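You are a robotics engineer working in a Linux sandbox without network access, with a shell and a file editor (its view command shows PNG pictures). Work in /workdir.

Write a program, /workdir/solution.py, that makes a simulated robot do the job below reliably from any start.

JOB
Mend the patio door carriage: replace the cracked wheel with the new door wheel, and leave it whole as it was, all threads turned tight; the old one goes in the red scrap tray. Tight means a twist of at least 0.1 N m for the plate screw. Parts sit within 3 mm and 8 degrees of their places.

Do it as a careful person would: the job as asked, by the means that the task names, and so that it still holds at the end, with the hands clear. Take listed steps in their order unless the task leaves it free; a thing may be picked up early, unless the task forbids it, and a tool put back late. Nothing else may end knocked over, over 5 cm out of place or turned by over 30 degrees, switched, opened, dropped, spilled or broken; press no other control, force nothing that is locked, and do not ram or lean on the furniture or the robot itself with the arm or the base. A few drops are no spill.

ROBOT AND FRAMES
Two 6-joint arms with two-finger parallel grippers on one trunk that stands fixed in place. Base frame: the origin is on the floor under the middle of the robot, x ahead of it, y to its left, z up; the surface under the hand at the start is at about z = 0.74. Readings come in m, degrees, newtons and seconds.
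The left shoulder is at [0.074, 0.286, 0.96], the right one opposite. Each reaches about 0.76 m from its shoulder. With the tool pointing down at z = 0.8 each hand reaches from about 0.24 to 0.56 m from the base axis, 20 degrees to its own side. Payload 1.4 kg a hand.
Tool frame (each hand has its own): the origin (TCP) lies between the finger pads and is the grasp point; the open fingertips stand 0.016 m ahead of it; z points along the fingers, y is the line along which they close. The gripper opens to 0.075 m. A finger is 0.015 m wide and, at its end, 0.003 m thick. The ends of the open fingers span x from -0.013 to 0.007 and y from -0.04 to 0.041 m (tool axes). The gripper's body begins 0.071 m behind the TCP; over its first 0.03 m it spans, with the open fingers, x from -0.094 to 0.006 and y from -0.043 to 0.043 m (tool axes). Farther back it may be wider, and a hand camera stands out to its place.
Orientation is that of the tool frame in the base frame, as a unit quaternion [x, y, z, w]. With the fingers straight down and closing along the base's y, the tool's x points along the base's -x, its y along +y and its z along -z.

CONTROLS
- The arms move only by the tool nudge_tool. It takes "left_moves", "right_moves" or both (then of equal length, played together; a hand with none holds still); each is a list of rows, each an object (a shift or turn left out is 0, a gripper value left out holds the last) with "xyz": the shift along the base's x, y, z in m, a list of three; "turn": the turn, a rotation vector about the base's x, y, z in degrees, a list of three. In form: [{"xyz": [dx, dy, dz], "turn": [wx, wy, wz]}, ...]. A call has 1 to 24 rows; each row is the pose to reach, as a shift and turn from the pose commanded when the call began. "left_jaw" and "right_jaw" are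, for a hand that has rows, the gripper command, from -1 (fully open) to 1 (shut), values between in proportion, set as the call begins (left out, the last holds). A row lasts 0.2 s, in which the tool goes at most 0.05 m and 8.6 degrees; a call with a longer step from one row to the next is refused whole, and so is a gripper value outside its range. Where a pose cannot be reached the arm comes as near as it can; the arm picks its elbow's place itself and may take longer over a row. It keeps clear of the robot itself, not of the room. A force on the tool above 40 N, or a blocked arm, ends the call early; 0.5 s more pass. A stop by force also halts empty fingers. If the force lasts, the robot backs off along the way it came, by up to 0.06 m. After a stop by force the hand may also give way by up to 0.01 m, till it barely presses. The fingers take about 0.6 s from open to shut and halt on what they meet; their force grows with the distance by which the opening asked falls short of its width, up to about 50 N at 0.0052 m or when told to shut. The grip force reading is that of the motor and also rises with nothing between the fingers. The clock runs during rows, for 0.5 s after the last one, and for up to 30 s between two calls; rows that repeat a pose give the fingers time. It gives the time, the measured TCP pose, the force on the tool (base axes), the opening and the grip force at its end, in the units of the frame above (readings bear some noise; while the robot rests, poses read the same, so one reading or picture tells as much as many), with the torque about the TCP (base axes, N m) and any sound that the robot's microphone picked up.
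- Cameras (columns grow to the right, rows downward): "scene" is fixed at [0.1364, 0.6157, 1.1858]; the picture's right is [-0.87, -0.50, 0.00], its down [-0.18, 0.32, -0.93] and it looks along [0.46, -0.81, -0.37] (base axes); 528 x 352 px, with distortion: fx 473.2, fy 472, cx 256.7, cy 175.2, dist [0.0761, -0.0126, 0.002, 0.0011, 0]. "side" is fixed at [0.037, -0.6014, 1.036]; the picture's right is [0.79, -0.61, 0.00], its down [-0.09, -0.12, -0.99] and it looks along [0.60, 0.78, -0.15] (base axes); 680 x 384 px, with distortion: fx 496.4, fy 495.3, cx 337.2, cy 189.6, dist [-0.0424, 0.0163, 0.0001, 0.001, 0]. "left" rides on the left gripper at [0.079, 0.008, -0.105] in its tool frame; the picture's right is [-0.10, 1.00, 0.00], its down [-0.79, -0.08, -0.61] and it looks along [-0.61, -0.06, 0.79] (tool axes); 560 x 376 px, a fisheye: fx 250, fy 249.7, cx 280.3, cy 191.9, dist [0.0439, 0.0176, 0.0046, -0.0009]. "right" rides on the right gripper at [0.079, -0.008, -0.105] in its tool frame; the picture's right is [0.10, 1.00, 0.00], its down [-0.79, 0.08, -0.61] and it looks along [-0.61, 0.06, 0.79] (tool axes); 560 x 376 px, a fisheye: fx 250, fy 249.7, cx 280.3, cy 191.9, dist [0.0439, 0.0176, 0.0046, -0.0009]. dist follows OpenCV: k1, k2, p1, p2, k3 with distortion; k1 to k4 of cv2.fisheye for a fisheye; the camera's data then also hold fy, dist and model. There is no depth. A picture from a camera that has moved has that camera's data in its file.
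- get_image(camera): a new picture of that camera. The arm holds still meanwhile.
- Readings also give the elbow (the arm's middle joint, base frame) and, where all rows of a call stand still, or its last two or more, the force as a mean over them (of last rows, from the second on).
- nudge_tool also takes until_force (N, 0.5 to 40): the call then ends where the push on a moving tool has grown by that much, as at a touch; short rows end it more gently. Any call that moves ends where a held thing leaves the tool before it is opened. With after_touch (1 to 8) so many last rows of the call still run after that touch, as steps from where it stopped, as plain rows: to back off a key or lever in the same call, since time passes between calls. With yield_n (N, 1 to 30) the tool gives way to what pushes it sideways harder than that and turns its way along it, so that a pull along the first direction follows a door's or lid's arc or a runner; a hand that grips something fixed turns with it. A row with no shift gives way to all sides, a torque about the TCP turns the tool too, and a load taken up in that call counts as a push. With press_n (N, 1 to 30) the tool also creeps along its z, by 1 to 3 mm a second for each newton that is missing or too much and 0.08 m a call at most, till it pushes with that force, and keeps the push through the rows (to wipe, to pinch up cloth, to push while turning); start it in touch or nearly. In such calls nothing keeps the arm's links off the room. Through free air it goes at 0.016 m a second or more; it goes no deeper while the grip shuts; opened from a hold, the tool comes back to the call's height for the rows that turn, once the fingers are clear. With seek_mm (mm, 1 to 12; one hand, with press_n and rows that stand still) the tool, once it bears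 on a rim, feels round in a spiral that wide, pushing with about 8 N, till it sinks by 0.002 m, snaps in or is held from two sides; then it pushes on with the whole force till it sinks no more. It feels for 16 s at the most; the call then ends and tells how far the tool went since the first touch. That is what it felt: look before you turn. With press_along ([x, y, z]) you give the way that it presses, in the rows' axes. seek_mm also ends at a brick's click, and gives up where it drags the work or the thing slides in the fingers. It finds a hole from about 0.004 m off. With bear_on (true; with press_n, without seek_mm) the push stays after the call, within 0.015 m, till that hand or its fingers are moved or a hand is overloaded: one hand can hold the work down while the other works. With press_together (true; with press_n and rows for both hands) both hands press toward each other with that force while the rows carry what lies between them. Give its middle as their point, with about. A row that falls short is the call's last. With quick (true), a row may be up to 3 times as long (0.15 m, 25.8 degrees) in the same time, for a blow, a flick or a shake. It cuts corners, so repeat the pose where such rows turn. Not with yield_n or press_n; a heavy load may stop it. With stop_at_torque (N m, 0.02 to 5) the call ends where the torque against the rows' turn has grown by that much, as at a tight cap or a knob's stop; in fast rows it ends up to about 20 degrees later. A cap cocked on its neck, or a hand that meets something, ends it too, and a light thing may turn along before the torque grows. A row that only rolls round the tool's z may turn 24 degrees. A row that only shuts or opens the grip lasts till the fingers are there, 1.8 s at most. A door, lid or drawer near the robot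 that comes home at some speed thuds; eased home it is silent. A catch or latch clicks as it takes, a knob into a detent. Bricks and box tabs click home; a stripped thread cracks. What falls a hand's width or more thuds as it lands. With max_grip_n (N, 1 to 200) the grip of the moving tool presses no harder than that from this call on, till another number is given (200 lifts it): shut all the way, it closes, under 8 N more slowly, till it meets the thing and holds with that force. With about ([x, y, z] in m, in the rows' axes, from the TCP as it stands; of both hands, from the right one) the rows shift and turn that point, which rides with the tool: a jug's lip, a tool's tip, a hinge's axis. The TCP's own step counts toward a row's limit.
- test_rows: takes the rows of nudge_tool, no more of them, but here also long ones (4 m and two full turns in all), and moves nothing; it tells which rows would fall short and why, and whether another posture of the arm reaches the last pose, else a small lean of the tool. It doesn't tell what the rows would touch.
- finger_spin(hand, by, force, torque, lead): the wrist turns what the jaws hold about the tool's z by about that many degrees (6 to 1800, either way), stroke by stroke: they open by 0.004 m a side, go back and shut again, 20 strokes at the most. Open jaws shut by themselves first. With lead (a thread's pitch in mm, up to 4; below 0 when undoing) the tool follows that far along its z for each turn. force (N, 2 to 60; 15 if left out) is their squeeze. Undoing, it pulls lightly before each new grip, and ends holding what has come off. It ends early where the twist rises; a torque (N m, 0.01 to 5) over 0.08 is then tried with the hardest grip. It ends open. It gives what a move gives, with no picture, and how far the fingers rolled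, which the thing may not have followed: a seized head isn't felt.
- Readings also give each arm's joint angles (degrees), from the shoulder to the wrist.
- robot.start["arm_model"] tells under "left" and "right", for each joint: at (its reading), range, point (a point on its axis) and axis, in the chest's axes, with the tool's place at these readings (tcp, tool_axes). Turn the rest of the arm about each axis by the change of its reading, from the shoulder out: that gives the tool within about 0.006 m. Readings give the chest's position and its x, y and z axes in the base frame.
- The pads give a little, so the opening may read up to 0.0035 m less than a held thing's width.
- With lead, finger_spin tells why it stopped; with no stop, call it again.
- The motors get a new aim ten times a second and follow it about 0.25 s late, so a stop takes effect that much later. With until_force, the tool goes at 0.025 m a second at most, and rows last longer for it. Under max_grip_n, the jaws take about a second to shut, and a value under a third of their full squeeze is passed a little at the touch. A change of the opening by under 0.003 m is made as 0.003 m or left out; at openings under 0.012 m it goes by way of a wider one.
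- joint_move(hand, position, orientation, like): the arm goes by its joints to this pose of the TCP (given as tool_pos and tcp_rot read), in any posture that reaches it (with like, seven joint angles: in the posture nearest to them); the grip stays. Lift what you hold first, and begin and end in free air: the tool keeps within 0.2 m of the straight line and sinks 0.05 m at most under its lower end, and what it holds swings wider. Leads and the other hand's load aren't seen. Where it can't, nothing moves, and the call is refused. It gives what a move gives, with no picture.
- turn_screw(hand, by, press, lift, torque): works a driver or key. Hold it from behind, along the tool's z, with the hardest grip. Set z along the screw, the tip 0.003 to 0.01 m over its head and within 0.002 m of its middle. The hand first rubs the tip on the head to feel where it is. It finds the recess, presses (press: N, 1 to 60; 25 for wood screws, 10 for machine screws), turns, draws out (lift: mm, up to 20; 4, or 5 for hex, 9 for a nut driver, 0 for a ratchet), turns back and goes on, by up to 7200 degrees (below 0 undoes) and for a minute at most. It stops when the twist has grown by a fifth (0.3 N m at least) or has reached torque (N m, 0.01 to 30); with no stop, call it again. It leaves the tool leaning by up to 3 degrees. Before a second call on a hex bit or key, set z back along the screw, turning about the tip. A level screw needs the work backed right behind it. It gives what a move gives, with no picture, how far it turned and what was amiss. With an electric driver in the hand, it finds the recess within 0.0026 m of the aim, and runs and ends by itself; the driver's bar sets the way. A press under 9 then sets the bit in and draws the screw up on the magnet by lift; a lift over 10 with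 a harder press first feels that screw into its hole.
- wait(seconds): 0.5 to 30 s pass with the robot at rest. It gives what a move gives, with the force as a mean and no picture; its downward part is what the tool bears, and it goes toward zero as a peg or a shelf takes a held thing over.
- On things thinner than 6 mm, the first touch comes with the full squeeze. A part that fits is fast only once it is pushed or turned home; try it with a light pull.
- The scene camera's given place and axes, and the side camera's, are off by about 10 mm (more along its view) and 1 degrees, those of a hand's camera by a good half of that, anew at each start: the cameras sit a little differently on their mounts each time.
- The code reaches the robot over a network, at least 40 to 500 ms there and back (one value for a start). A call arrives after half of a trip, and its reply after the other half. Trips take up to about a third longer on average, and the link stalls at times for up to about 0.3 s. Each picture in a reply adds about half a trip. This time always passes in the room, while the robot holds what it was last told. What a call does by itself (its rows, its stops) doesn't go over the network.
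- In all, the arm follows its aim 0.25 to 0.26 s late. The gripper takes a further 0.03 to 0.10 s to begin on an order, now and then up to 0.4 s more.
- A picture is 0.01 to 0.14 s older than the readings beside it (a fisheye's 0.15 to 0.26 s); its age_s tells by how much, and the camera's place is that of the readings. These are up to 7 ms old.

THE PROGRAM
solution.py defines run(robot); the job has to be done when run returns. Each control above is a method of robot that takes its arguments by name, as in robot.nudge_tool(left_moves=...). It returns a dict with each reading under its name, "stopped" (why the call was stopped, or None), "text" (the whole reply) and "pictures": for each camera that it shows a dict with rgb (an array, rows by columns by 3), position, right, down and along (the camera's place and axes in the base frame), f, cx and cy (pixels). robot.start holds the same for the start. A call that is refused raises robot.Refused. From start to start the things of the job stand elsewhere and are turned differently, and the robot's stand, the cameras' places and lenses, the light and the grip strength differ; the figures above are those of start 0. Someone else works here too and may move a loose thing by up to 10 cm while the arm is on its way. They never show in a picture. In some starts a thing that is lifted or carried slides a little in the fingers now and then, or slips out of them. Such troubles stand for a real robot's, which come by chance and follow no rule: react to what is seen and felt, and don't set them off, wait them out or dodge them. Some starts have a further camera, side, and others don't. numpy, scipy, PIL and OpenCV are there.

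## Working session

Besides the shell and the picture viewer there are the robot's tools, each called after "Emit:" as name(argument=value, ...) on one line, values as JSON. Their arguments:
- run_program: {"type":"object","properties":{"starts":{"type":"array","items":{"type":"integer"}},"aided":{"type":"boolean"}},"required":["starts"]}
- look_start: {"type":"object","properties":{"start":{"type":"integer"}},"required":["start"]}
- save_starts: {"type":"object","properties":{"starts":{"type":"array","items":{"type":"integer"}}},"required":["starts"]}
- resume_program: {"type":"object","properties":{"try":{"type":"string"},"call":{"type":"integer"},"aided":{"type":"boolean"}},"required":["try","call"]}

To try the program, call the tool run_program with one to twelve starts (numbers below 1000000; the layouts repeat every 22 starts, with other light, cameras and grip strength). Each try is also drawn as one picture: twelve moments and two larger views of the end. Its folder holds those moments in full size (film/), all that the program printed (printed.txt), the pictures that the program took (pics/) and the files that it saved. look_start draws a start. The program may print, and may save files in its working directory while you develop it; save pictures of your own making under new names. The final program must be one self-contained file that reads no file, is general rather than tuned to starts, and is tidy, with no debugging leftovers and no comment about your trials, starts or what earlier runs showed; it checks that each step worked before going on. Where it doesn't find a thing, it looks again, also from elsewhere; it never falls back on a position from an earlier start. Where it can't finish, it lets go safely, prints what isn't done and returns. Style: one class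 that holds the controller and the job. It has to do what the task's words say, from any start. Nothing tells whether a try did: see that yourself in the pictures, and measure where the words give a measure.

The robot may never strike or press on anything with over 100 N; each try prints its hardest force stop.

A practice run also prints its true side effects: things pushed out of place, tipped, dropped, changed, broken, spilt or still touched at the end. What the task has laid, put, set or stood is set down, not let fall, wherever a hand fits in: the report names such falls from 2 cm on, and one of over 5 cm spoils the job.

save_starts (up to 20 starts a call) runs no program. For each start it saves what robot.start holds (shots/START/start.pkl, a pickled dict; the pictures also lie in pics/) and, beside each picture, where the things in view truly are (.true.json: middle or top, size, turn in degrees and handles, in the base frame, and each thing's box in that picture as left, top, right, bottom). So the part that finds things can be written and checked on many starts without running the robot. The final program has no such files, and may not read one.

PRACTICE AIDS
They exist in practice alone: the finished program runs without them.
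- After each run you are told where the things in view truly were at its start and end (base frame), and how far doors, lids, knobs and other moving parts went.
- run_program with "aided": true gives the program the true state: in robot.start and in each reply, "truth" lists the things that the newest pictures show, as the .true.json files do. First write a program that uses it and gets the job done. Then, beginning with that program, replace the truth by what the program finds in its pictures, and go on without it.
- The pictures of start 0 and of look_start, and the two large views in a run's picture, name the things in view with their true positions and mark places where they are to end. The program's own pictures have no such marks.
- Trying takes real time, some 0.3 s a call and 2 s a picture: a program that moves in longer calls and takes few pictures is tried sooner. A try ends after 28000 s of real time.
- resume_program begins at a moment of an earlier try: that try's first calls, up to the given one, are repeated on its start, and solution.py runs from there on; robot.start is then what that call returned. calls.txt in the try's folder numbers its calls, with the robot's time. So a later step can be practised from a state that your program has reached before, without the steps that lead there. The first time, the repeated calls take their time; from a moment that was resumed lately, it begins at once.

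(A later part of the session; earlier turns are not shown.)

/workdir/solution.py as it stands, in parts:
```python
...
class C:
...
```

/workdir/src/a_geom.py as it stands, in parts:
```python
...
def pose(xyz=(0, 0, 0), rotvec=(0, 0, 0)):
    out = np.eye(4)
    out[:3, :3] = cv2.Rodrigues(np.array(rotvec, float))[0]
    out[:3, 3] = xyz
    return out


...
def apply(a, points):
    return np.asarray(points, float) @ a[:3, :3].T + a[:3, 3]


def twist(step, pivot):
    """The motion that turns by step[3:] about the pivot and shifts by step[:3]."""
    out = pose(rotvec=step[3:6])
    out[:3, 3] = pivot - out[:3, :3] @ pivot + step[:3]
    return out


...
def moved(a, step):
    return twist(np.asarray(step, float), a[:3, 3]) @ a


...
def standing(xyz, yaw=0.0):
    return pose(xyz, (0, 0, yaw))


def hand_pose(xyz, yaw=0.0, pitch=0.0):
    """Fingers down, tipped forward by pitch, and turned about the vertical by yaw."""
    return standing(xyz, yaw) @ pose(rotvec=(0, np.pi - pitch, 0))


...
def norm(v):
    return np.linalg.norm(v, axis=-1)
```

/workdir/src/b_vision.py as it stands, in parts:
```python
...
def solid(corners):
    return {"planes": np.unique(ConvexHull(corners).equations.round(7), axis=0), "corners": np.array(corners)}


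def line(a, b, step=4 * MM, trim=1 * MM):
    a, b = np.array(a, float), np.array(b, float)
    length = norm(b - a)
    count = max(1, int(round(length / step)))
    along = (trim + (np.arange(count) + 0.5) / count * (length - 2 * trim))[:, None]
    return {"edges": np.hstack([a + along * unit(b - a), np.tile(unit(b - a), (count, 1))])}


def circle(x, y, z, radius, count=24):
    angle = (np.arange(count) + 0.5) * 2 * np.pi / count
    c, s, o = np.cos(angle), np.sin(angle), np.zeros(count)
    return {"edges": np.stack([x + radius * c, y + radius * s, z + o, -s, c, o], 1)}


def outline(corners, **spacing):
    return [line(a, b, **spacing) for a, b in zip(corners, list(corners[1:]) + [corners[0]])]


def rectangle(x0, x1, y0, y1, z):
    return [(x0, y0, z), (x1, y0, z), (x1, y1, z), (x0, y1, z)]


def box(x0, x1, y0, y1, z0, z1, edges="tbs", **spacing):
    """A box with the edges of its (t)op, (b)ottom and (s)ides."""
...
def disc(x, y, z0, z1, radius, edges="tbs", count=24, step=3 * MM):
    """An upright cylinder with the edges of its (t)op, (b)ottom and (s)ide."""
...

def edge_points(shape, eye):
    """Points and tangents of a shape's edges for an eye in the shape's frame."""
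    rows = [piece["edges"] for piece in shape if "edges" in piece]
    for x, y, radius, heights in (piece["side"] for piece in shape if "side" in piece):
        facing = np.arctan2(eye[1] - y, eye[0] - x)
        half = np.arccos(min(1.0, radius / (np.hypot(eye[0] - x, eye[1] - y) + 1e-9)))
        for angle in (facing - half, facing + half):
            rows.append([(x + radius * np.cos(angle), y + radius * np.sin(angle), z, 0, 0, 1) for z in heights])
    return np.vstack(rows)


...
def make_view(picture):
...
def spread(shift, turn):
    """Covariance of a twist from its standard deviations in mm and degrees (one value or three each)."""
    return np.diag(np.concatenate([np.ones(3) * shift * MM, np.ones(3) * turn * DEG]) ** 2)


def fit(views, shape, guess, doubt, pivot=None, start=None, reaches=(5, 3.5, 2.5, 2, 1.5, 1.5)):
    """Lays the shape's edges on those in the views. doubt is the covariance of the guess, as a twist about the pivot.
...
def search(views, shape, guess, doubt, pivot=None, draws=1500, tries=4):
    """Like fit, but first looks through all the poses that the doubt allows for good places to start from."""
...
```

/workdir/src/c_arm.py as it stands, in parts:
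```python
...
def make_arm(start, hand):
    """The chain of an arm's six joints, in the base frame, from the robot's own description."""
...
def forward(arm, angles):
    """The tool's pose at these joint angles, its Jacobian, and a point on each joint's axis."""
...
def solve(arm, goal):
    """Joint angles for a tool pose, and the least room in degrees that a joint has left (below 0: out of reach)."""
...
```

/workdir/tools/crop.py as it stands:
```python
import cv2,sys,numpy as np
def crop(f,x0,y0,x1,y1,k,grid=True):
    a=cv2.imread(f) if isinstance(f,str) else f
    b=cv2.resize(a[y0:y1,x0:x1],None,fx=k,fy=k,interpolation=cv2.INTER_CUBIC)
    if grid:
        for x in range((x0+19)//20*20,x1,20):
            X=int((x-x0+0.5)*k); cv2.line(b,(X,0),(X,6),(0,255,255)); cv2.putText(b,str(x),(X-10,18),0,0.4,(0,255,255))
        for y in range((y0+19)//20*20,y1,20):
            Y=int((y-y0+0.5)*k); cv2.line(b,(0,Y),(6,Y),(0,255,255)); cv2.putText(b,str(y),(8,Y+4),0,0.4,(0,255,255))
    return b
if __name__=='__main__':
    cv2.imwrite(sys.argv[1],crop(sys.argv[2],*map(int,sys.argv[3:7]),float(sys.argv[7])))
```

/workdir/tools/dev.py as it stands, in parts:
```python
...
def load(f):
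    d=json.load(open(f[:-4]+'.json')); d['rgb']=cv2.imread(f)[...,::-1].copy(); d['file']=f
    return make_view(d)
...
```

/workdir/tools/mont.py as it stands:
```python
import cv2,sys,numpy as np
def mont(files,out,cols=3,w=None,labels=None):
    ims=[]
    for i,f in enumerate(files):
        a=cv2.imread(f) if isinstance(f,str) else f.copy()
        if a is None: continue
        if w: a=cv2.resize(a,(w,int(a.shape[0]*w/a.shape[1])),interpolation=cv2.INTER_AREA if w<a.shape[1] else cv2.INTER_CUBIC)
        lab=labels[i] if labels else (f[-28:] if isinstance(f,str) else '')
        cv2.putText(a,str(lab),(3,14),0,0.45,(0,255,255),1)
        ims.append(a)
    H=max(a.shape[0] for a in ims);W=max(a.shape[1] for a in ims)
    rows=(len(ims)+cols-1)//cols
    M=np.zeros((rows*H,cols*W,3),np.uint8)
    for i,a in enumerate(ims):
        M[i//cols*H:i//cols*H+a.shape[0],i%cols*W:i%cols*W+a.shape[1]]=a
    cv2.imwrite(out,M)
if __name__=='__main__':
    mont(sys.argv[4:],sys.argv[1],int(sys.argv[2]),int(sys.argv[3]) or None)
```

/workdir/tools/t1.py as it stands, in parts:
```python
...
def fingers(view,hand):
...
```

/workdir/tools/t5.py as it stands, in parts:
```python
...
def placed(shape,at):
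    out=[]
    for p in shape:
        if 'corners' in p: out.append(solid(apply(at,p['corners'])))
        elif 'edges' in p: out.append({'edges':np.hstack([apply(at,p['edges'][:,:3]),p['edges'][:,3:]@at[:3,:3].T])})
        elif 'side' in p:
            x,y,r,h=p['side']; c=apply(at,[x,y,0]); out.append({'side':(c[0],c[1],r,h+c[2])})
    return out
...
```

View /workdir/view/a.png

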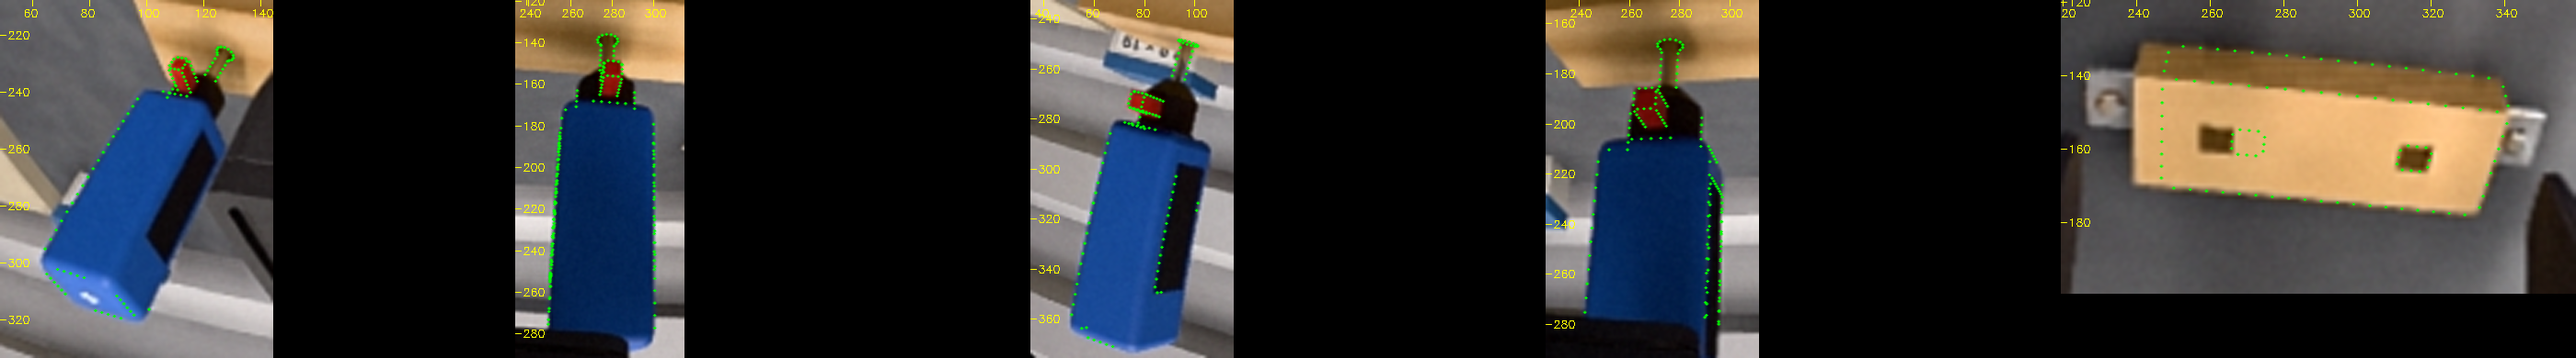

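```bash
cd /workdir; cat > src/d_shapes.py <<'E'

# ---------------------------------------------------------------- the things, measured in m
# The carriage's frame lies on the bench under the plate's middle, with y along the plate and the wheels toward -x.

BENCH = 0.74
PINS = [np.array([-0.006, y, 0.045]) for y in (-0.04, 0.04)]
SCREWS = [np.array([0.0, y, 0.045]) for y in (-0.094, 0.094)]

STAND = box(-0.04401, 0.04201, -0.1279, 0.1279, 0, 0.0069) + box(-0.0319, 0.0295, -0.1141, 0.1141, 0.0069, 0.0137)
STAND += [piece for x in (-0.0371, 0.035) for y in (-0.1211, 0.1211)
          for piece in disc(x, y, 0.0069, 0.009, 0.0025, "t", 8)]
BODY = [piece for y0, y1 in ((-0.1052, -0.0831), (0.0831, 0.1052))
        for piece in box(-0.0231, 0.0231, y0, y1, 0.0137, 0.0385, "bs")]
PLATE = box(-0.0231, 0.0231, -0.1052, 0.1052, 0.0385, 0.045, "tb") + box(-0.0056, 0.0056, -0.0245, 0.0245, 0.045, 0.0565, "tb")
PLATE += [circle(*pin, 0.0063) for pin in PINS]
STRIP = box(-0.0153, 0.0153, -0.0401, 0.0401, 0, 0.0128)
STRIP += [piece for y in (-0.022, 0.022)
          for piece in outline(rectangle(-0.0035, 0.0035, y - 0.0035, y + 0.0035, 0.0128), step=2 * MM, trim=0.5 * MM)]
BLOCK = box(-0.035, 0.035, -0.0525, 0.0525, 0, 0.07) + [circle(0, 0, 0.07, 0.0054, 14)]
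TRAY = box(-0.048, 0.048, -0.06, 0.06, 0, 0.028)


def driver_shape(bar=None):
    """The driver, with its tip at the origin and the bar's red end toward -x; bar is the bar's shift along x."""
    corners = [disc(x, y, 0.118, 0.215, 0.006, "s", step=5 * MM) for x in (-0.015, 0.015) for y in (-0.015, 0.015)]
    out = [corner[1] for corner in corners] + [solid(np.vstack([corner[0]["corners"] for corner in corners]))]
    for side in (-1, 1):
        out += [line((side * 0.0195, -0.012, z), (side * 0.0195, 0.012, z)) for z in (0.1135, 0.2193)]
        out += [line((-0.012, side * 0.0195, z), (0.012, side * 0.0195, z)) for z in (0.1135, 0.2193)]
        out += outline([(x, side * 0.0213, z) for x, z, _ in rectangle(-0.013, 0.013, 0.1263, 0.1903, 0)])
    out += disc(0, 0, 0.095, 0.1135, 0.0143, "s") + disc(0, 0, 0.012, 0.086, 0.0033, "s")
    if bar is not None:
        out += box(bar - 0.0252, bar + 0.0252, -0.004, 0.004, 0.0985, 0.1066, step=3 * MM, trim=0.5 * MM)
    return out


def finger_outline(width):
    """The edges of both fingers that their own camera sees, in the tool's frame."""
    back = np.array([(5.25, 3.3, 15), (5.3, 4.6, 8), (5.5, 6.45, -4), (5.65, 9.45, -16), (5.8, 15.35, -30),
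                     (6.0, 20.2, -42), (6.1, 24.9, -54)]) * MM
    face = np.array([(-3.3, 0, 15.5), (-12.8, 0.33, 8), (-22.8, 0.52, -4), (-33.1, 1.35, -15)]) * MM
    tip = np.array([(5.25, 0.4, 16), (5.25, 2.6, 16)]) * MM
    out = []
    for side in (-1, 1):
        for chain, step in ((back, 2 * MM), (face, 3 * MM), (tip, 0.4 * MM)):
            chain = (chain + (0, width / 2, 0)) * (1, side, 1)
            out += [line(a, b, step, 0) for a, b in zip(chain, chain[1:])]
    return out


def gripper_solids(width):
    """The gripper's fingers and body, in the tool's frame."""
    sections = np.array([(-4, 3.4, 16), (-14, 4.6, 8), (-34, 9.5, -16), (-66, 25, -54), (-80, 26, -71)]) * MM
    out = []
    for side in (-1, 1):
        for pair in zip(sections, sections[1:]):
            out.append(solid([(x, side * (width / 2 + y), z) for far, thick, z in pair
                              for x in (far, 0.006) for y in (0, thick)]))
    return out + box(-0.094, 0.007, -0.05, 0.05, -0.2, -0.06, "")

E
cat > src/e_control.py <<'E'

# ---------------------------------------------------------------- the controller and the job

HANDS = ("left", "right")
OPEN = 0.075
# What is learnt about each arm: joint zeros, shift and turn of its foot, sag per joint, the camera's seat
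# on the gripper, and a passing rest that fades as the arm moves on.
ZEROS, FOOT, SAG, SEAT, REST = slice(0, 6), slice(6, 12), slice(12, 16), slice(16, 22), slice(22, 28)
REST_DOUBT = spread(0.8, 0.2)
FIRST_DOUBT = np.diag(np.concatenate([
    (np.array([1.2, 1.2, 1.2, 2.5, 2.5, 3.5]) * DEG) ** 2, np.diag(spread(12, (0.8, 0.8, 1.5))),
    (np.array([0.12, 0.15, 0.5, 0.5]) * DEG) ** 2, np.diag(spread(5, 0.4)), np.diag(REST_DOUBT)]))


class Unfinished(Exception):
    """A step could not be done."""


class CarriageMender:
    def __init__(self, robot):
        self.robot = robot
        self.state = dict(robot.start)
        self.arms = {hand: make_arm(robot.start, hand) for hand in HANDS}
        self.aim = {hand: self.reading(hand) for hand in HANDS}
        self.mount = {hand: inv(self.arms[hand]["tool"]) @ make_view(robot.start["pictures"][hand])["read"]
                      for hand in HANDS}
        self.learnt = {hand: np.zeros(len(FIRST_DOUBT)) for hand in HANDS}
        self.doubt = {hand: FIRST_DOUBT.copy() for hand in HANDS}
        self.last_angles = {hand: self.arms[hand]["home"] for hand in HANDS}
        self.load = {hand: 0.0 for hand in HANDS}
        self.things = {}

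    # ------------------------------------------------------------ where the hands truly are

    def reading(self, hand):
        return pose(self.state[hand + "_tool_pos"], Rotation.from_quat(self.state[hand + "_tcp_rot"]).as_rotvec())

    def width(self, hand):
        return self.state[hand + "_width"]

    def true_tool(self, hand, angles, learnt=None):
        """The tool's true pose at these joint readings."""
        learnt = self.learnt[hand] if learnt is None else learnt
        arm = self.arms[hand]
        tool, jacobian, points = forward(arm, angles)
        weights = ((2, points[1:3].mean(0), 1.4), (3, points[2:4].mean(0), 1.0), (4, points[3], 0.4),
                   (6, apply(tool, (-0.04, 0, -0.12)), 1.0), (6, tool[:3, 3], self.load[hand]))
        torques = np.zeros(6)
        for count, centre, mass in weights:
            lever = centre - points[:count]
            torques[:count] += 9.8 * mass * (lever[:, 0] * jacobian[4, :count] - lever[:, 1] * jacobian[3, :count])
        bent = angles + learnt[ZEROS]
        bent[1:5] += learnt[SAG] * (torques[1:5] - (9, 4.5, 0, 0))
        return moved(twist(learnt[FOOT], arm["points"][0]) @ forward(arm, bent)[0], learnt[REST])

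    def seat(self, hand, learnt=None):
        """The camera's true pose in the tool's frame."""
        return moved(self.mount[hand], (self.learnt[hand] if learnt is None else learnt)[SEAT])

    def tool(self, hand):
        return self.true_tool(hand, solve(self.arms[hand], self.reading(hand))[0])

    def reading_for(self, hand, goal):
        """What the arm has to read so that the tool truly stands at the goal, with its joint angles and their room."""
        wanted = goal
        for _ in range(4):
            angles, room = solve(self.arms[hand], wanted)
            wanted = moved(forward(self.arms[hand], angles)[0], gap(goal, self.true_tool(hand, angles)))
        return (wanted,) + solve(self.arms[hand], wanted)

    def room(self, hand, goal):
        return self.reading_for(hand, goal)[2]

    def learn(self, hand, slopes, expected, found):
        """Takes a fit of a twist that depends on what is learnt into that knowledge."""
        gain = self.doubt[hand] @ slopes.T @ np.linalg.inv(expected)
        self.learnt[hand] = self.learnt[hand] + gain @ found["step"]
        self.doubt[hand] = self.doubt[hand] - gain @ (expected - found["doubt"]) @ gain.T

    def snap(self, hand):
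        """A view from the hand's camera at rest, posed by what is learnt so far."""
        for _ in range(3):
            view = make_view(self.robot.get_image(camera=hand)["pictures"][hand])
            read = view["read"] @ inv(self.mount[hand])
            if norm(gap(read, self.reading(hand))[:3]) < 1.5 * MM:
                break
            self.pause(0.5)
        view["hand"], view["angles"] = hand, solve(self.arms[hand], self.reading(hand))[0]
        keep = np.exp(-norm(view["angles"] - self.last_angles[hand]) / (40 * DEG) - 0.05)
        fade = np.ones(len(FIRST_DOUBT))
        fade[REST] = keep
        self.learnt[hand] = self.learnt[hand] * fade
        self.doubt[hand] = self.doubt[hand] * np.outer(fade, fade)
        self.doubt[hand][REST, REST] += (1 - keep ** 2) * REST_DOUBT
        self.last_angles[hand] = view["angles"]
        self.pose_view(view)
        return view

    def pose_view(self, view, but=()):
        """Sets the view's pose, and lets the grippers and all known things but the named ones screen it."""
        hand = view["hand"]
        view["tool"] = self.true_tool(hand, view["angles"])
        view["pose"] = view["tool"] @ self.seat(hand)
        view["screens"] = [(gripper_solids(self.width(h)), self.tool(h), (1.5 if h == hand else 6) * MM) for h in HANDS]
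        view["screens"] += [(thing["shape"], self.where(name), thing.get("margin", 0.0))
                            for name, thing in self.things.items() if name not in but]

    def where(self, name):
        thing = self.things[name]
        return self.tool(thing["hand"]) @ thing["at"] if thing.get("hand") else thing["at"]

    def view_slopes(self, view):
        """How the camera's pose, as a twist about the tool, depends on what is learnt."""
        hand, slopes = view["hand"], []
        for nudge in 1e-6 * np.eye(len(FIRST_DOUBT)):
            learnt = self.learnt[hand] + nudge
            camera = self.true_tool(hand, view["angles"], learnt) @ self.seat(hand, learnt)
            slopes.append(gap(camera @ inv(view["pose"]) @ view["tool"], view["tool"]) / 1e-6)
        return np.array(slopes).T

    def sight(self, view, names, least=0.42):
        """Corrects the view, and what is learnt about its arm, by things whose places are known."""
        hand = view["hand"]
        self.pose_view(view, names)
        anchor = self.where(names[0])
        shape = [piece for name in names for piece in placed(self.things[name]["shape"], inv(anchor) @ self.where(name))]
        slopes = -self.view_slopes(view)
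        expected = slopes @ self.doubt[hand] @ slopes.T
        pivot = view["tool"][:3, 3]
        found = fit([view], shape, anchor, expected, pivot, reaches=(3, 2.5, 2, 1.5, 1.5))
        if found["share"] < 0.6 or np.trace(expected[3:, 3:]) > (0.8 * DEG) ** 2:
            found = max(found, search([view], shape, anchor, expected * 2, pivot), key=lambda f: f["share"])
        good = found["share"] > least and found["count"] > 40
        log("sight", hand, names, round(found["share"], 2), int(found["count"]), fmt(found["step"]), round(found["surprise"], 1))
        if good:
            if found["surprise"] > 25:
                self.doubt[hand][REST, REST] += np.outer(found["step"], found["step"]) + REST_DOUBT
                expected = slopes @ self.doubt[hand] @ slopes.T
            found = fit([view], shape, anchor, expected / 3, pivot, found["step"], reaches=(1.5, 1.5))
            self.learn(hand, slopes, expected, {"step": found["step"], "doubt": found["doubt"] * 3})
        self.pose_view(view)
        return good

    def find_seat(self, view):
        """Learns how the camera sits on its gripper from the outline of the fingers."""
        hand = view["hand"]
        own = dict(view, pose=self.seat(hand), screens=[])
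        slopes = -np.eye(len(FIRST_DOUBT))[SEAT]
        expected = slopes @ self.doubt[hand] @ slopes.T
        found = search([own], finger_outline(self.width(hand)), np.eye(4), expected, own["pose"][:3, 3], 4000, 8)
        log("seat", hand, round(found["share"], 2), fmt(found["step"]))
        if found["share"] > 0.55:
            self.learn(hand, slopes, expected, found)
        return found["share"] > 0.55

    # ------------------------------------------------------------ moving

    def pause(self, seconds):
        self.state.update(self.robot.wait(seconds=seconds))

    def play(self, hand, poses, **options):
        """Sends readings to be reached, one a row. Returns why the arm stopped early, or None."""
        while poses:
            batch, poses = poses[:24], poses[24:]
            steps = [gap(each, self.aim[hand]) for each in batch]
            rows = [{"xyz": step[:3].tolist(), "turn": np.degrees(step[3:]).tolist()} for step in steps]
            reply = self.robot.nudge_tool(**{hand + "_moves": rows}, **options)
            self.state.update(reply)
            self.aim[hand] = batch[-1]
            off = gap(self.reading(hand), self.aim[hand])
            log("   play", hand, len(rows), fmt(off), reply[hand + "_wrist_force"], reply[hand + "_width"], reply["stopped"] or "", options or "")
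            if reply["stopped"] or norm(off[:3]) > 20 * MM or norm(off[3:]) > 4 * DEG:
                self.aim[hand] = self.reading(hand)
                return reply["stopped"] or "fell short"
        return None

    def rows_along(self, start, corners, stride):
        """Rows from a pose through the corners, which start and end gently."""
        rows = []
        for corner in corners:
            step = gap(corner, start)
            count = int(np.ceil(1.3 * max(norm(step[:3]) / stride, norm(step[3:]) / (6 * DEG), 1e-6)))
            for part in np.arange(1, count + 1) / count:
                rows.append(moved(start, step * (part - 0.3 * np.sin(2 * np.pi * part) / (2 * np.pi))))
            start = corner
        return rows

    def wiggle(self, hand, goal, size):
        """Rows that shake every joint less and less, so that friction leaves none of them off its aim."""
        angles = solve(self.arms[hand], goal)[0]
        middle = forward(self.arms[hand], angles)[0]
        swing = size * WIGGLE * DEG
        return [moved(goal, gap(forward(self.arms[hand], angles + swing * part * (-1) ** k)[0], middle))
                for k, part in enumerate(np.linspace(1, 0, WIGGLES))]

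    def move(self, hand, *goals, settle=0.0, stride=0.035, **options):
        """Takes the tool along straight lines through true poses. settle: how widely to wiggle at the end."""
        corners = [self.reading_for(hand, goal)[0] for goal in goals]
        rows = self.rows_along(self.aim[hand], corners, stride)
        rows += self.wiggle(hand, corners[-1], settle) if settle else []
        stopped = self.play(hand, rows + rows[-1:], **options)
        if settle and not stopped:
            self.aim[hand] = moved(self.aim[hand], 0.7 * gap(self.reading(hand), self.aim[hand]))
        return stopped

    def grip(self, hand, width, force=200):
        """Sets the jaws to an opening, or with 0 shuts them with this force. Returns the opening."""
        rows = [self.aim[hand]] * (4 if width else 7)
        self.play(hand, rows, max_grip_n=force, **{hand + "_jaw": float(1 - 2 * width / OPEN)})
        return self.width(hand)

E
python3 - <<'E'
s=open('/workdir/src/b_vision.py').read()
s=s.replace('''def edge_points(shape, eye):''','''def placed(shape, at):
    """The shape as it stands at an upright pose."""
    out = []
    for piece in shape:
        if "corners" in piece:
            out.append(solid(apply(at, piece["corners"])))
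        elif "edges" in piece:
            out.append({"edges": np.hstack([apply(at, piece["edges"][:, :3]), piece["edges"][:, 3:] @ at[:3, :3].T])})
        else:
            x, y, radius, heights = piece["side"]
            x, y, z = apply(at, (x, y, 0))
            out.append({"side": (x, y, radius, heights + z)})
    return out


def edge_points(shape, eye):''')
open('/workdir/src/b_vision.py','w').write(s)
E
cat > tools/debug_tail.py <<'E'

import pickle
WIGGLE=np.array([0.6,0.7,-1.0,1.2,1.2,1.5]); WIGGLES=9
np.set_printoptions(precision=4,suppress=True,linewidth=200)
def fmt(g): return np.round(np.r_[g[:3]/MM,g[3:]/DEG],1)
def log(*a): print(*a,flush=True)
def truth(o,name,near=None):
    ts=[t for t in o['truth'] if t['name']==name or (name=='bar' and t['name'].startswith('way'))]
    if near is not None: ts.sort(key=lambda t:norm(np.array(t['centre'])-near))
    return ts[0] if ts else None
E
cat > tools/build.sh <<'E'
#!/bin/bash
# usage: build.sh experiment.py
cd /workdir; cat src/[a-y]_*.py tools/debug_tail.py "$1" > solution.py; python3 -m py_compile solution.py
E
chmod +x tools/build.sh; mkdir -p exp; cat > exp/e1.py <<'E'
def run(robot):
    global WIGGLE,WIGGLES
    m=CarriageMender(robot)
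    for h in HANDS:
        v=make_view(robot.start['pictures'][h]); v['hand']=h; m.find_seat(v)
    c=truth(robot.start,'carriage body')['centre']; C=standing((c[0],c[1],BENCH))
    m.things['carriage']={'shape':STAND+BODY+PLATE,'at':C}
    m.things['strip']={'shape':STRIP,'at':C@pose((.0953,-.06,0))}
    m.move('left',hand_pose((.3,.25,1.0)))
    rng=np.random.default_rng(1); res={}
    base=WIGGLE.copy()
    for i in range(20):
        g=hand_pose(apply(C,(-.04+rng.uniform(-.04,.03),rng.uniform(-.08,.04),rng.uniform(.1,.18))),rng.uniform(-20,50)*DEG,rng.uniform(0,25)*DEG)
        size,WIGGLES=[(1,9),(0.5,9),(1,6),(0.5,5)][i%4]
        if m.room('right',g)<3: continue
        before=m.reading_for('right',g)[0]
        m.move('right',g,settle=size); 
        res.setdefault((size,WIGGLES),[]).append(fmt(gap(m.reading('right'),before)))
        m.aim['right']=before
        v=m.snap('right'); m.sight(v,['carriage','strip'])
    for k in res: print(k); print(np.array(res[k]))
    x=m.learnt['right']; print(x[ZEROS]/DEG,fmt(x[FOOT]),x[SAG]/DEG,fmt(x[SEAT]))
E
tools/build.sh exp/e1.py
```

```text
(no output)
```

Emit:
run_program(starts=[8], aided=true)

```text
start 8: the program ran to its end; ended at 92 s after 41 calls; force stops 0; side effects: none; picture: runs/007_start8/film.png
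truly, at the start (base frame, m): door wheel middle [0.584, -0.009, 0.748], turned -65.0 degrees; door wheel middle [0.484, -0.14, 0.764], turned -90.0 degrees; side plate middle [0.49, -0.1, 0.788], turned -90.0 degrees; plate screw middle [0.49, -0.006, 0.782], turned -90.0 degrees; plate screw middle [0.49, -0.194, 0.782], turned -90.0 degrees; cracked wheel middle [0.484, -0.06, 0.764], turned -90.0 degrees; red scrap tray top [0.577, 0.102, 0.744], turned -2.0 degrees; electric cross screwdriver middle [0.502, -0.322, 0.899], turned -98.0 degrees; way bar (green end pushed in: it drives in; red: o middle [0.498, -0.321, 0.848], slid to 0.005 (shut -0.005, open 0.005); electric cross screwdriver shaft middle [0.503, -0.322, 0.795], turned to -0.0 degrees (shut 0.0, open 360.0); tool block middle [0.503, -0.322, 0.775], turned -98.0 degrees; carriage body middle [0.49, -0.1, 0.767], turned -90.0 degrees; scrap tray middle [0.577, 0.102, 0.754], turned -92.0 degrees
truly, at the end (base frame, m): door wheel middle [0.584, -0.009, 0.748], turned -65.0 degrees; door wheel middle [0.484, -0.14, 0.764], turned -90.0 degrees; side plate middle [0.49, -0.1, 0.788], turned -90.0 degrees; plate screw middle [0.49, -0.006, 0.782], turned -90.0 degrees; plate screw middle [0.49, -0.194, 0.782], turned -90.0 degrees; cracked wheel middle [0.484, -0.06, 0.764], turned -90.0 degrees; red scrap tray top [0.577, 0.102, 0.744], turned -2.0 degrees; carriage body middle [0.49, -0.1, 0.767], turned -90.0 degrees; electric cross screwdriver middle [0.502, -0.322, 0.899], turned -98.0 degrees; way bar (green end pushed in: it drives in; red: o middle [0.498, -0.321, 0.848], slid to 0.005 (shut -0.005, open 0.005); electric cross screwdriver shaft middle [0.503, -0.322, 0.795], turned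 to -0.0 degrees (shut 0.0, open 360.0); tool block middle [0.503, -0.322, 0.775], turned -98.0 degrees; scrap tray middle [0.577, 0.102, 0.754], turned -92.0 degrees; leaflet middle [0.798, -0.127, 0.873], turned -90.0 degrees
truly, parts that move: way bar (green end pushed in: it drives in; red: o slides from -5 (shut) to 5 (open) mm: 5 at the start, 5 to 5 on the way, 5 at the end; electric cross screwdriver shaft turns from 0 (shut) to 360 (open) degrees: -0 at the start, -0 to -0 on the way, -0 at the end
 -1.8  0.1  0.1  0. ] [-0.4, -1.1, -0.2] 0.075  
sight right ['carriage', 'strip'] 0.81 611 [ 0.2 -0.6  0.   0.  -0.1 -0.1] 1.8
   play right 18 [ 0.2  0.3  0.2  0.  -0.1  0. ] [1.2, 0.2, 0.7] 0.075  
sight right ['carriage', 'strip'] 0.79 536 [-0.   0.8  0.1  0.1  0.1  0.1] 1.7
   play right 9 [ 0.5 -0.6 -2.  -0.3  0.3 -0.3] [1.0, 1.0, -0.9] 0.075  
sight right ['carriage', 'strip'] 0.81 592 [-0.1 -0.3 -0.4 -0.  -0.1  0. ] 0.5
   play right 14 [-0.7 -0.3 -0.3 -0.   0.1 -0.2] [-0.3, -0.2, -0.4] 0.075  
sight right ['carriage', 'strip'] 0.78 625 [ 0.1 -0.3 -0.9 -0.1 -0.  -0.1] 1.4
   play right 12 [-0.2  0.  -0.6 -0.3  0.2 -0.1] [0.8, 0.1, -0.6] 0.075  
sight right ['carriage', 'strip'] 0.8 660 [-0.1  0.7  0.  -0.  -0.1  0.1] 3.2
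   play right 14 [-0.6 -0.  -0.2 -0.1  0.1 -0.2] [0.1, -0.9, -0.8] 0.075  
sight right ['carriage', 'strip'] 0.83 589 [-0.2 -0.5 -0.2 -0.1  0.  -0.1] 0.8
   play right 13 [-0.5 -0.5 -1.8 -0.3  0.1 -0.2] [0.5, 0.3, 0.4] 0.075  
sight right ['carriage', 'strip'] 0.83 604 [-0.2  0.3 -0.1  0.1 -0.1  0.1] 0.8
   play right 20 [-1.   0.9 -0.6 -0.   0.1 -0.1] [-0.2, -0.4, 0.0] 0.075  
sight right ['carriage', 'strip'] 0.83 619 [ 0.2 -0.5  0.  -0.1  0.1 -0.1] 0.7
   play right 14 [ 0.2 -0.4  0.1 -0.1 -0.2 -0.2] [-0.3, 0.3, 0.1] 0.075  
sight right ['carriage', 'strip'] 0.72 417 [-0.2  0.6  0.2 -0.  -0.1  0.1] 1.4
   play right 13 [-0.8  0.6  0.3 -0.1  0.1 -0.1] [-1.1, -0.6, 0.0] 0.075  
sight right ['carriage', 'strip'] 0.82 599 [-0.2  0.4  0.4 -0.   0.   0.1] 0.8
   play right 13 [-0.8 -0.6 -0.7 -0.3  0.2 -0.2] [0.1, -0.9, -0.2] 0.075  
sight right ['carriage', 'strip'] 0.81 618 [ 0.1 -0.2 -0.1 -0.   0.  -0. ] 0.2
(1, 9)
[[-0.3  0.2  1.2 -0.  -0.2  0.1]
 [-0.1 -0.2  1.  -0.1  0.  -0. ]
 [-0.4 -0.3 -1.6 -0.   0.1  0. ]
 [-0.7 -0.3 -0.3 -0.   0.1 -0.2]
 [-1.   0.9 -0.6 -0.   0.1 -0.1]]
(0.5, 9)
[[-1.1  0.4 -0.8 -0.2  0.1  0.1]
 [-0.2  0.2  0.5 -0.  -0.1 -0.2]
 [-0.6  0.7 -1.8  0.1  0.1  0. ]
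 [-0.2  0.  -0.6 -0.3  0.2 -0.1]
 [ 0.2 -0.4  0.1 -0.1 -0.2 -0.2]]
(1, 6)
[[-0.7 -0.3 -0.6 -0.3  0.2 -0.1]
 [-0.7  0.1  0.3 -0.   0.  -0. ]
 [ 0.2  0.3  0.2  0.  -0.1  0. ]
 [-0.6 -0.  -0.2 -0.1  0.1 -0.2]
 [-0.8  0.6  0.3 -0.1  0.1 -0.1]]
(0.5, 5)
[[-0.2  0.8 -1.9 -0.1  0.2  0.1]
 [ 0.   1.   0.  -0.1 -0.2  0.2]
 [ 0.5 -0.6 -2.  -0.3  0.3 -0.3]
 [-0.5 -0.5 -1.8 -0.3  0.1 -0.2]
 [-0.8 -0.6 -0.7 -0.3  0.2 -0.2]]
[-0.1726  0.0692  1.0278 -1.7521 -0.8531 -3.204 ] [-3.6  3.4 -2.1 -0.3 -1.2 -0.3] [0.0645 0.0032 0.3971 0.2754] [-5.5  2.7  1.5 -0.7  0.3  0.5]
```

```bash
cd /workdir; python3 - <<'E'
s=open('tools/debug_tail.py').read()
s=s.replace("def log(*a): print(*a,flush=True)","_log=open('log.txt','w')\ndef log(*a): print(*a,file=_log,flush=True)")
s=s.replace("WIGGLES=9","WIGGLES=7")
open('tools/debug_tail.py','w').write(s)
E
cat >> tools/dev.py <<'E'
def layout(s):
    th={}
    for k in (s,s+22,s-22):
        for f in glob.glob(f'/workdir/shots/{k}/pics/*.true.json'):
            for t in json.load(open(f))['things']:
                n=t['name']
                if n=='door wheel' and t['centre'][2]<0.755: n='new'
                th[n]=t
    return th
E
cat > tools/t9.py <<'E'
exec(open('/workdir/tools/dev.py').read())
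st=pickle.load(open('shots/0/start.pkl','rb')); arm=make_arm(st,'right')
for s in range(22):
    L=layout(s); c=np.array(L['carriage body']['centre'][:2]+[.74]); b=L['tool block']; yaw=(b['yaw']+90)*DEG
    out=[]
    def best(p,z,yaws,pitch):
        return max(solve(arm,hand_pose((p[0],p[1],z+.172),y,pitch*DEG))[1] for y in yaws)
    def az(p): return np.arctan2(p[1]+.3,p[0]-.06)
    def minp(p,z,yaws):
        for pitch in range(0,90,3):
            if best(p,z,yaws,pitch)>5: return pitch
    pts=[c+[0,-.094,0],c+[0,.094,0],c+[.095,-.038,0]]
    print(s,'block',minp(b['centre'],.822,[yaw]),'r',round(norm(np.array(b['centre'][:2])-[.06,-.3]),3),'screws',[minp(p,.80,[az(p)]) for p in pts[:2]],'strip',minp(pts[2],.78,[az(pts[2])]))
E
python3 tools/t9.py
```

```text
0 block 33 r 0.543 screws [12, 24] strip 27
1 block 15 r 0.449 screws [12, 24] strip 27
2 block 36 r 0.546 screws [15, 36] strip 36
3 block 42 r 0.573 screws [12, 24] strip 27
4 block 27 r 0.511 screws [15, 24] strip 33
5 block 15 r 0.453 screws [12, 30] strip 33
6 block 15 r 0.457 screws [12, 30] strip 33
7 block 33 r 0.525 screws [3, 9] strip 12
8 block 15 r 0.444 screws [12, 24] strip 27
9 block 15 r 0.438 screws [12, 24] strip 27
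10 block 33 r 0.553 screws [15, 24] strip 33
11 block 36 r 0.56 screws [12, 24] strip 27
12 block 24 r 0.507 screws [12, 24] strip 27
13 block 18 r 0.466 screws [12, 24] strip 27
14 block 18 r 0.479 screws [12, 24] strip 27
15 block 6 r 0.374 screws [12, 30] strip 33
16 block 9 r 0.406 screws [15, 36] strip 36
17 block 48 r 0.6 screws [15, 24] strip 33
18 block 33 r 0.54 screws [9, 18] strip 24
19 block 12 r 0.427 screws [3, 9] strip 12
20 block 24 r 0.5 screws [15, 36] strip 36
21 block 18 r 0.477 screws [12, 24] strip 27
```

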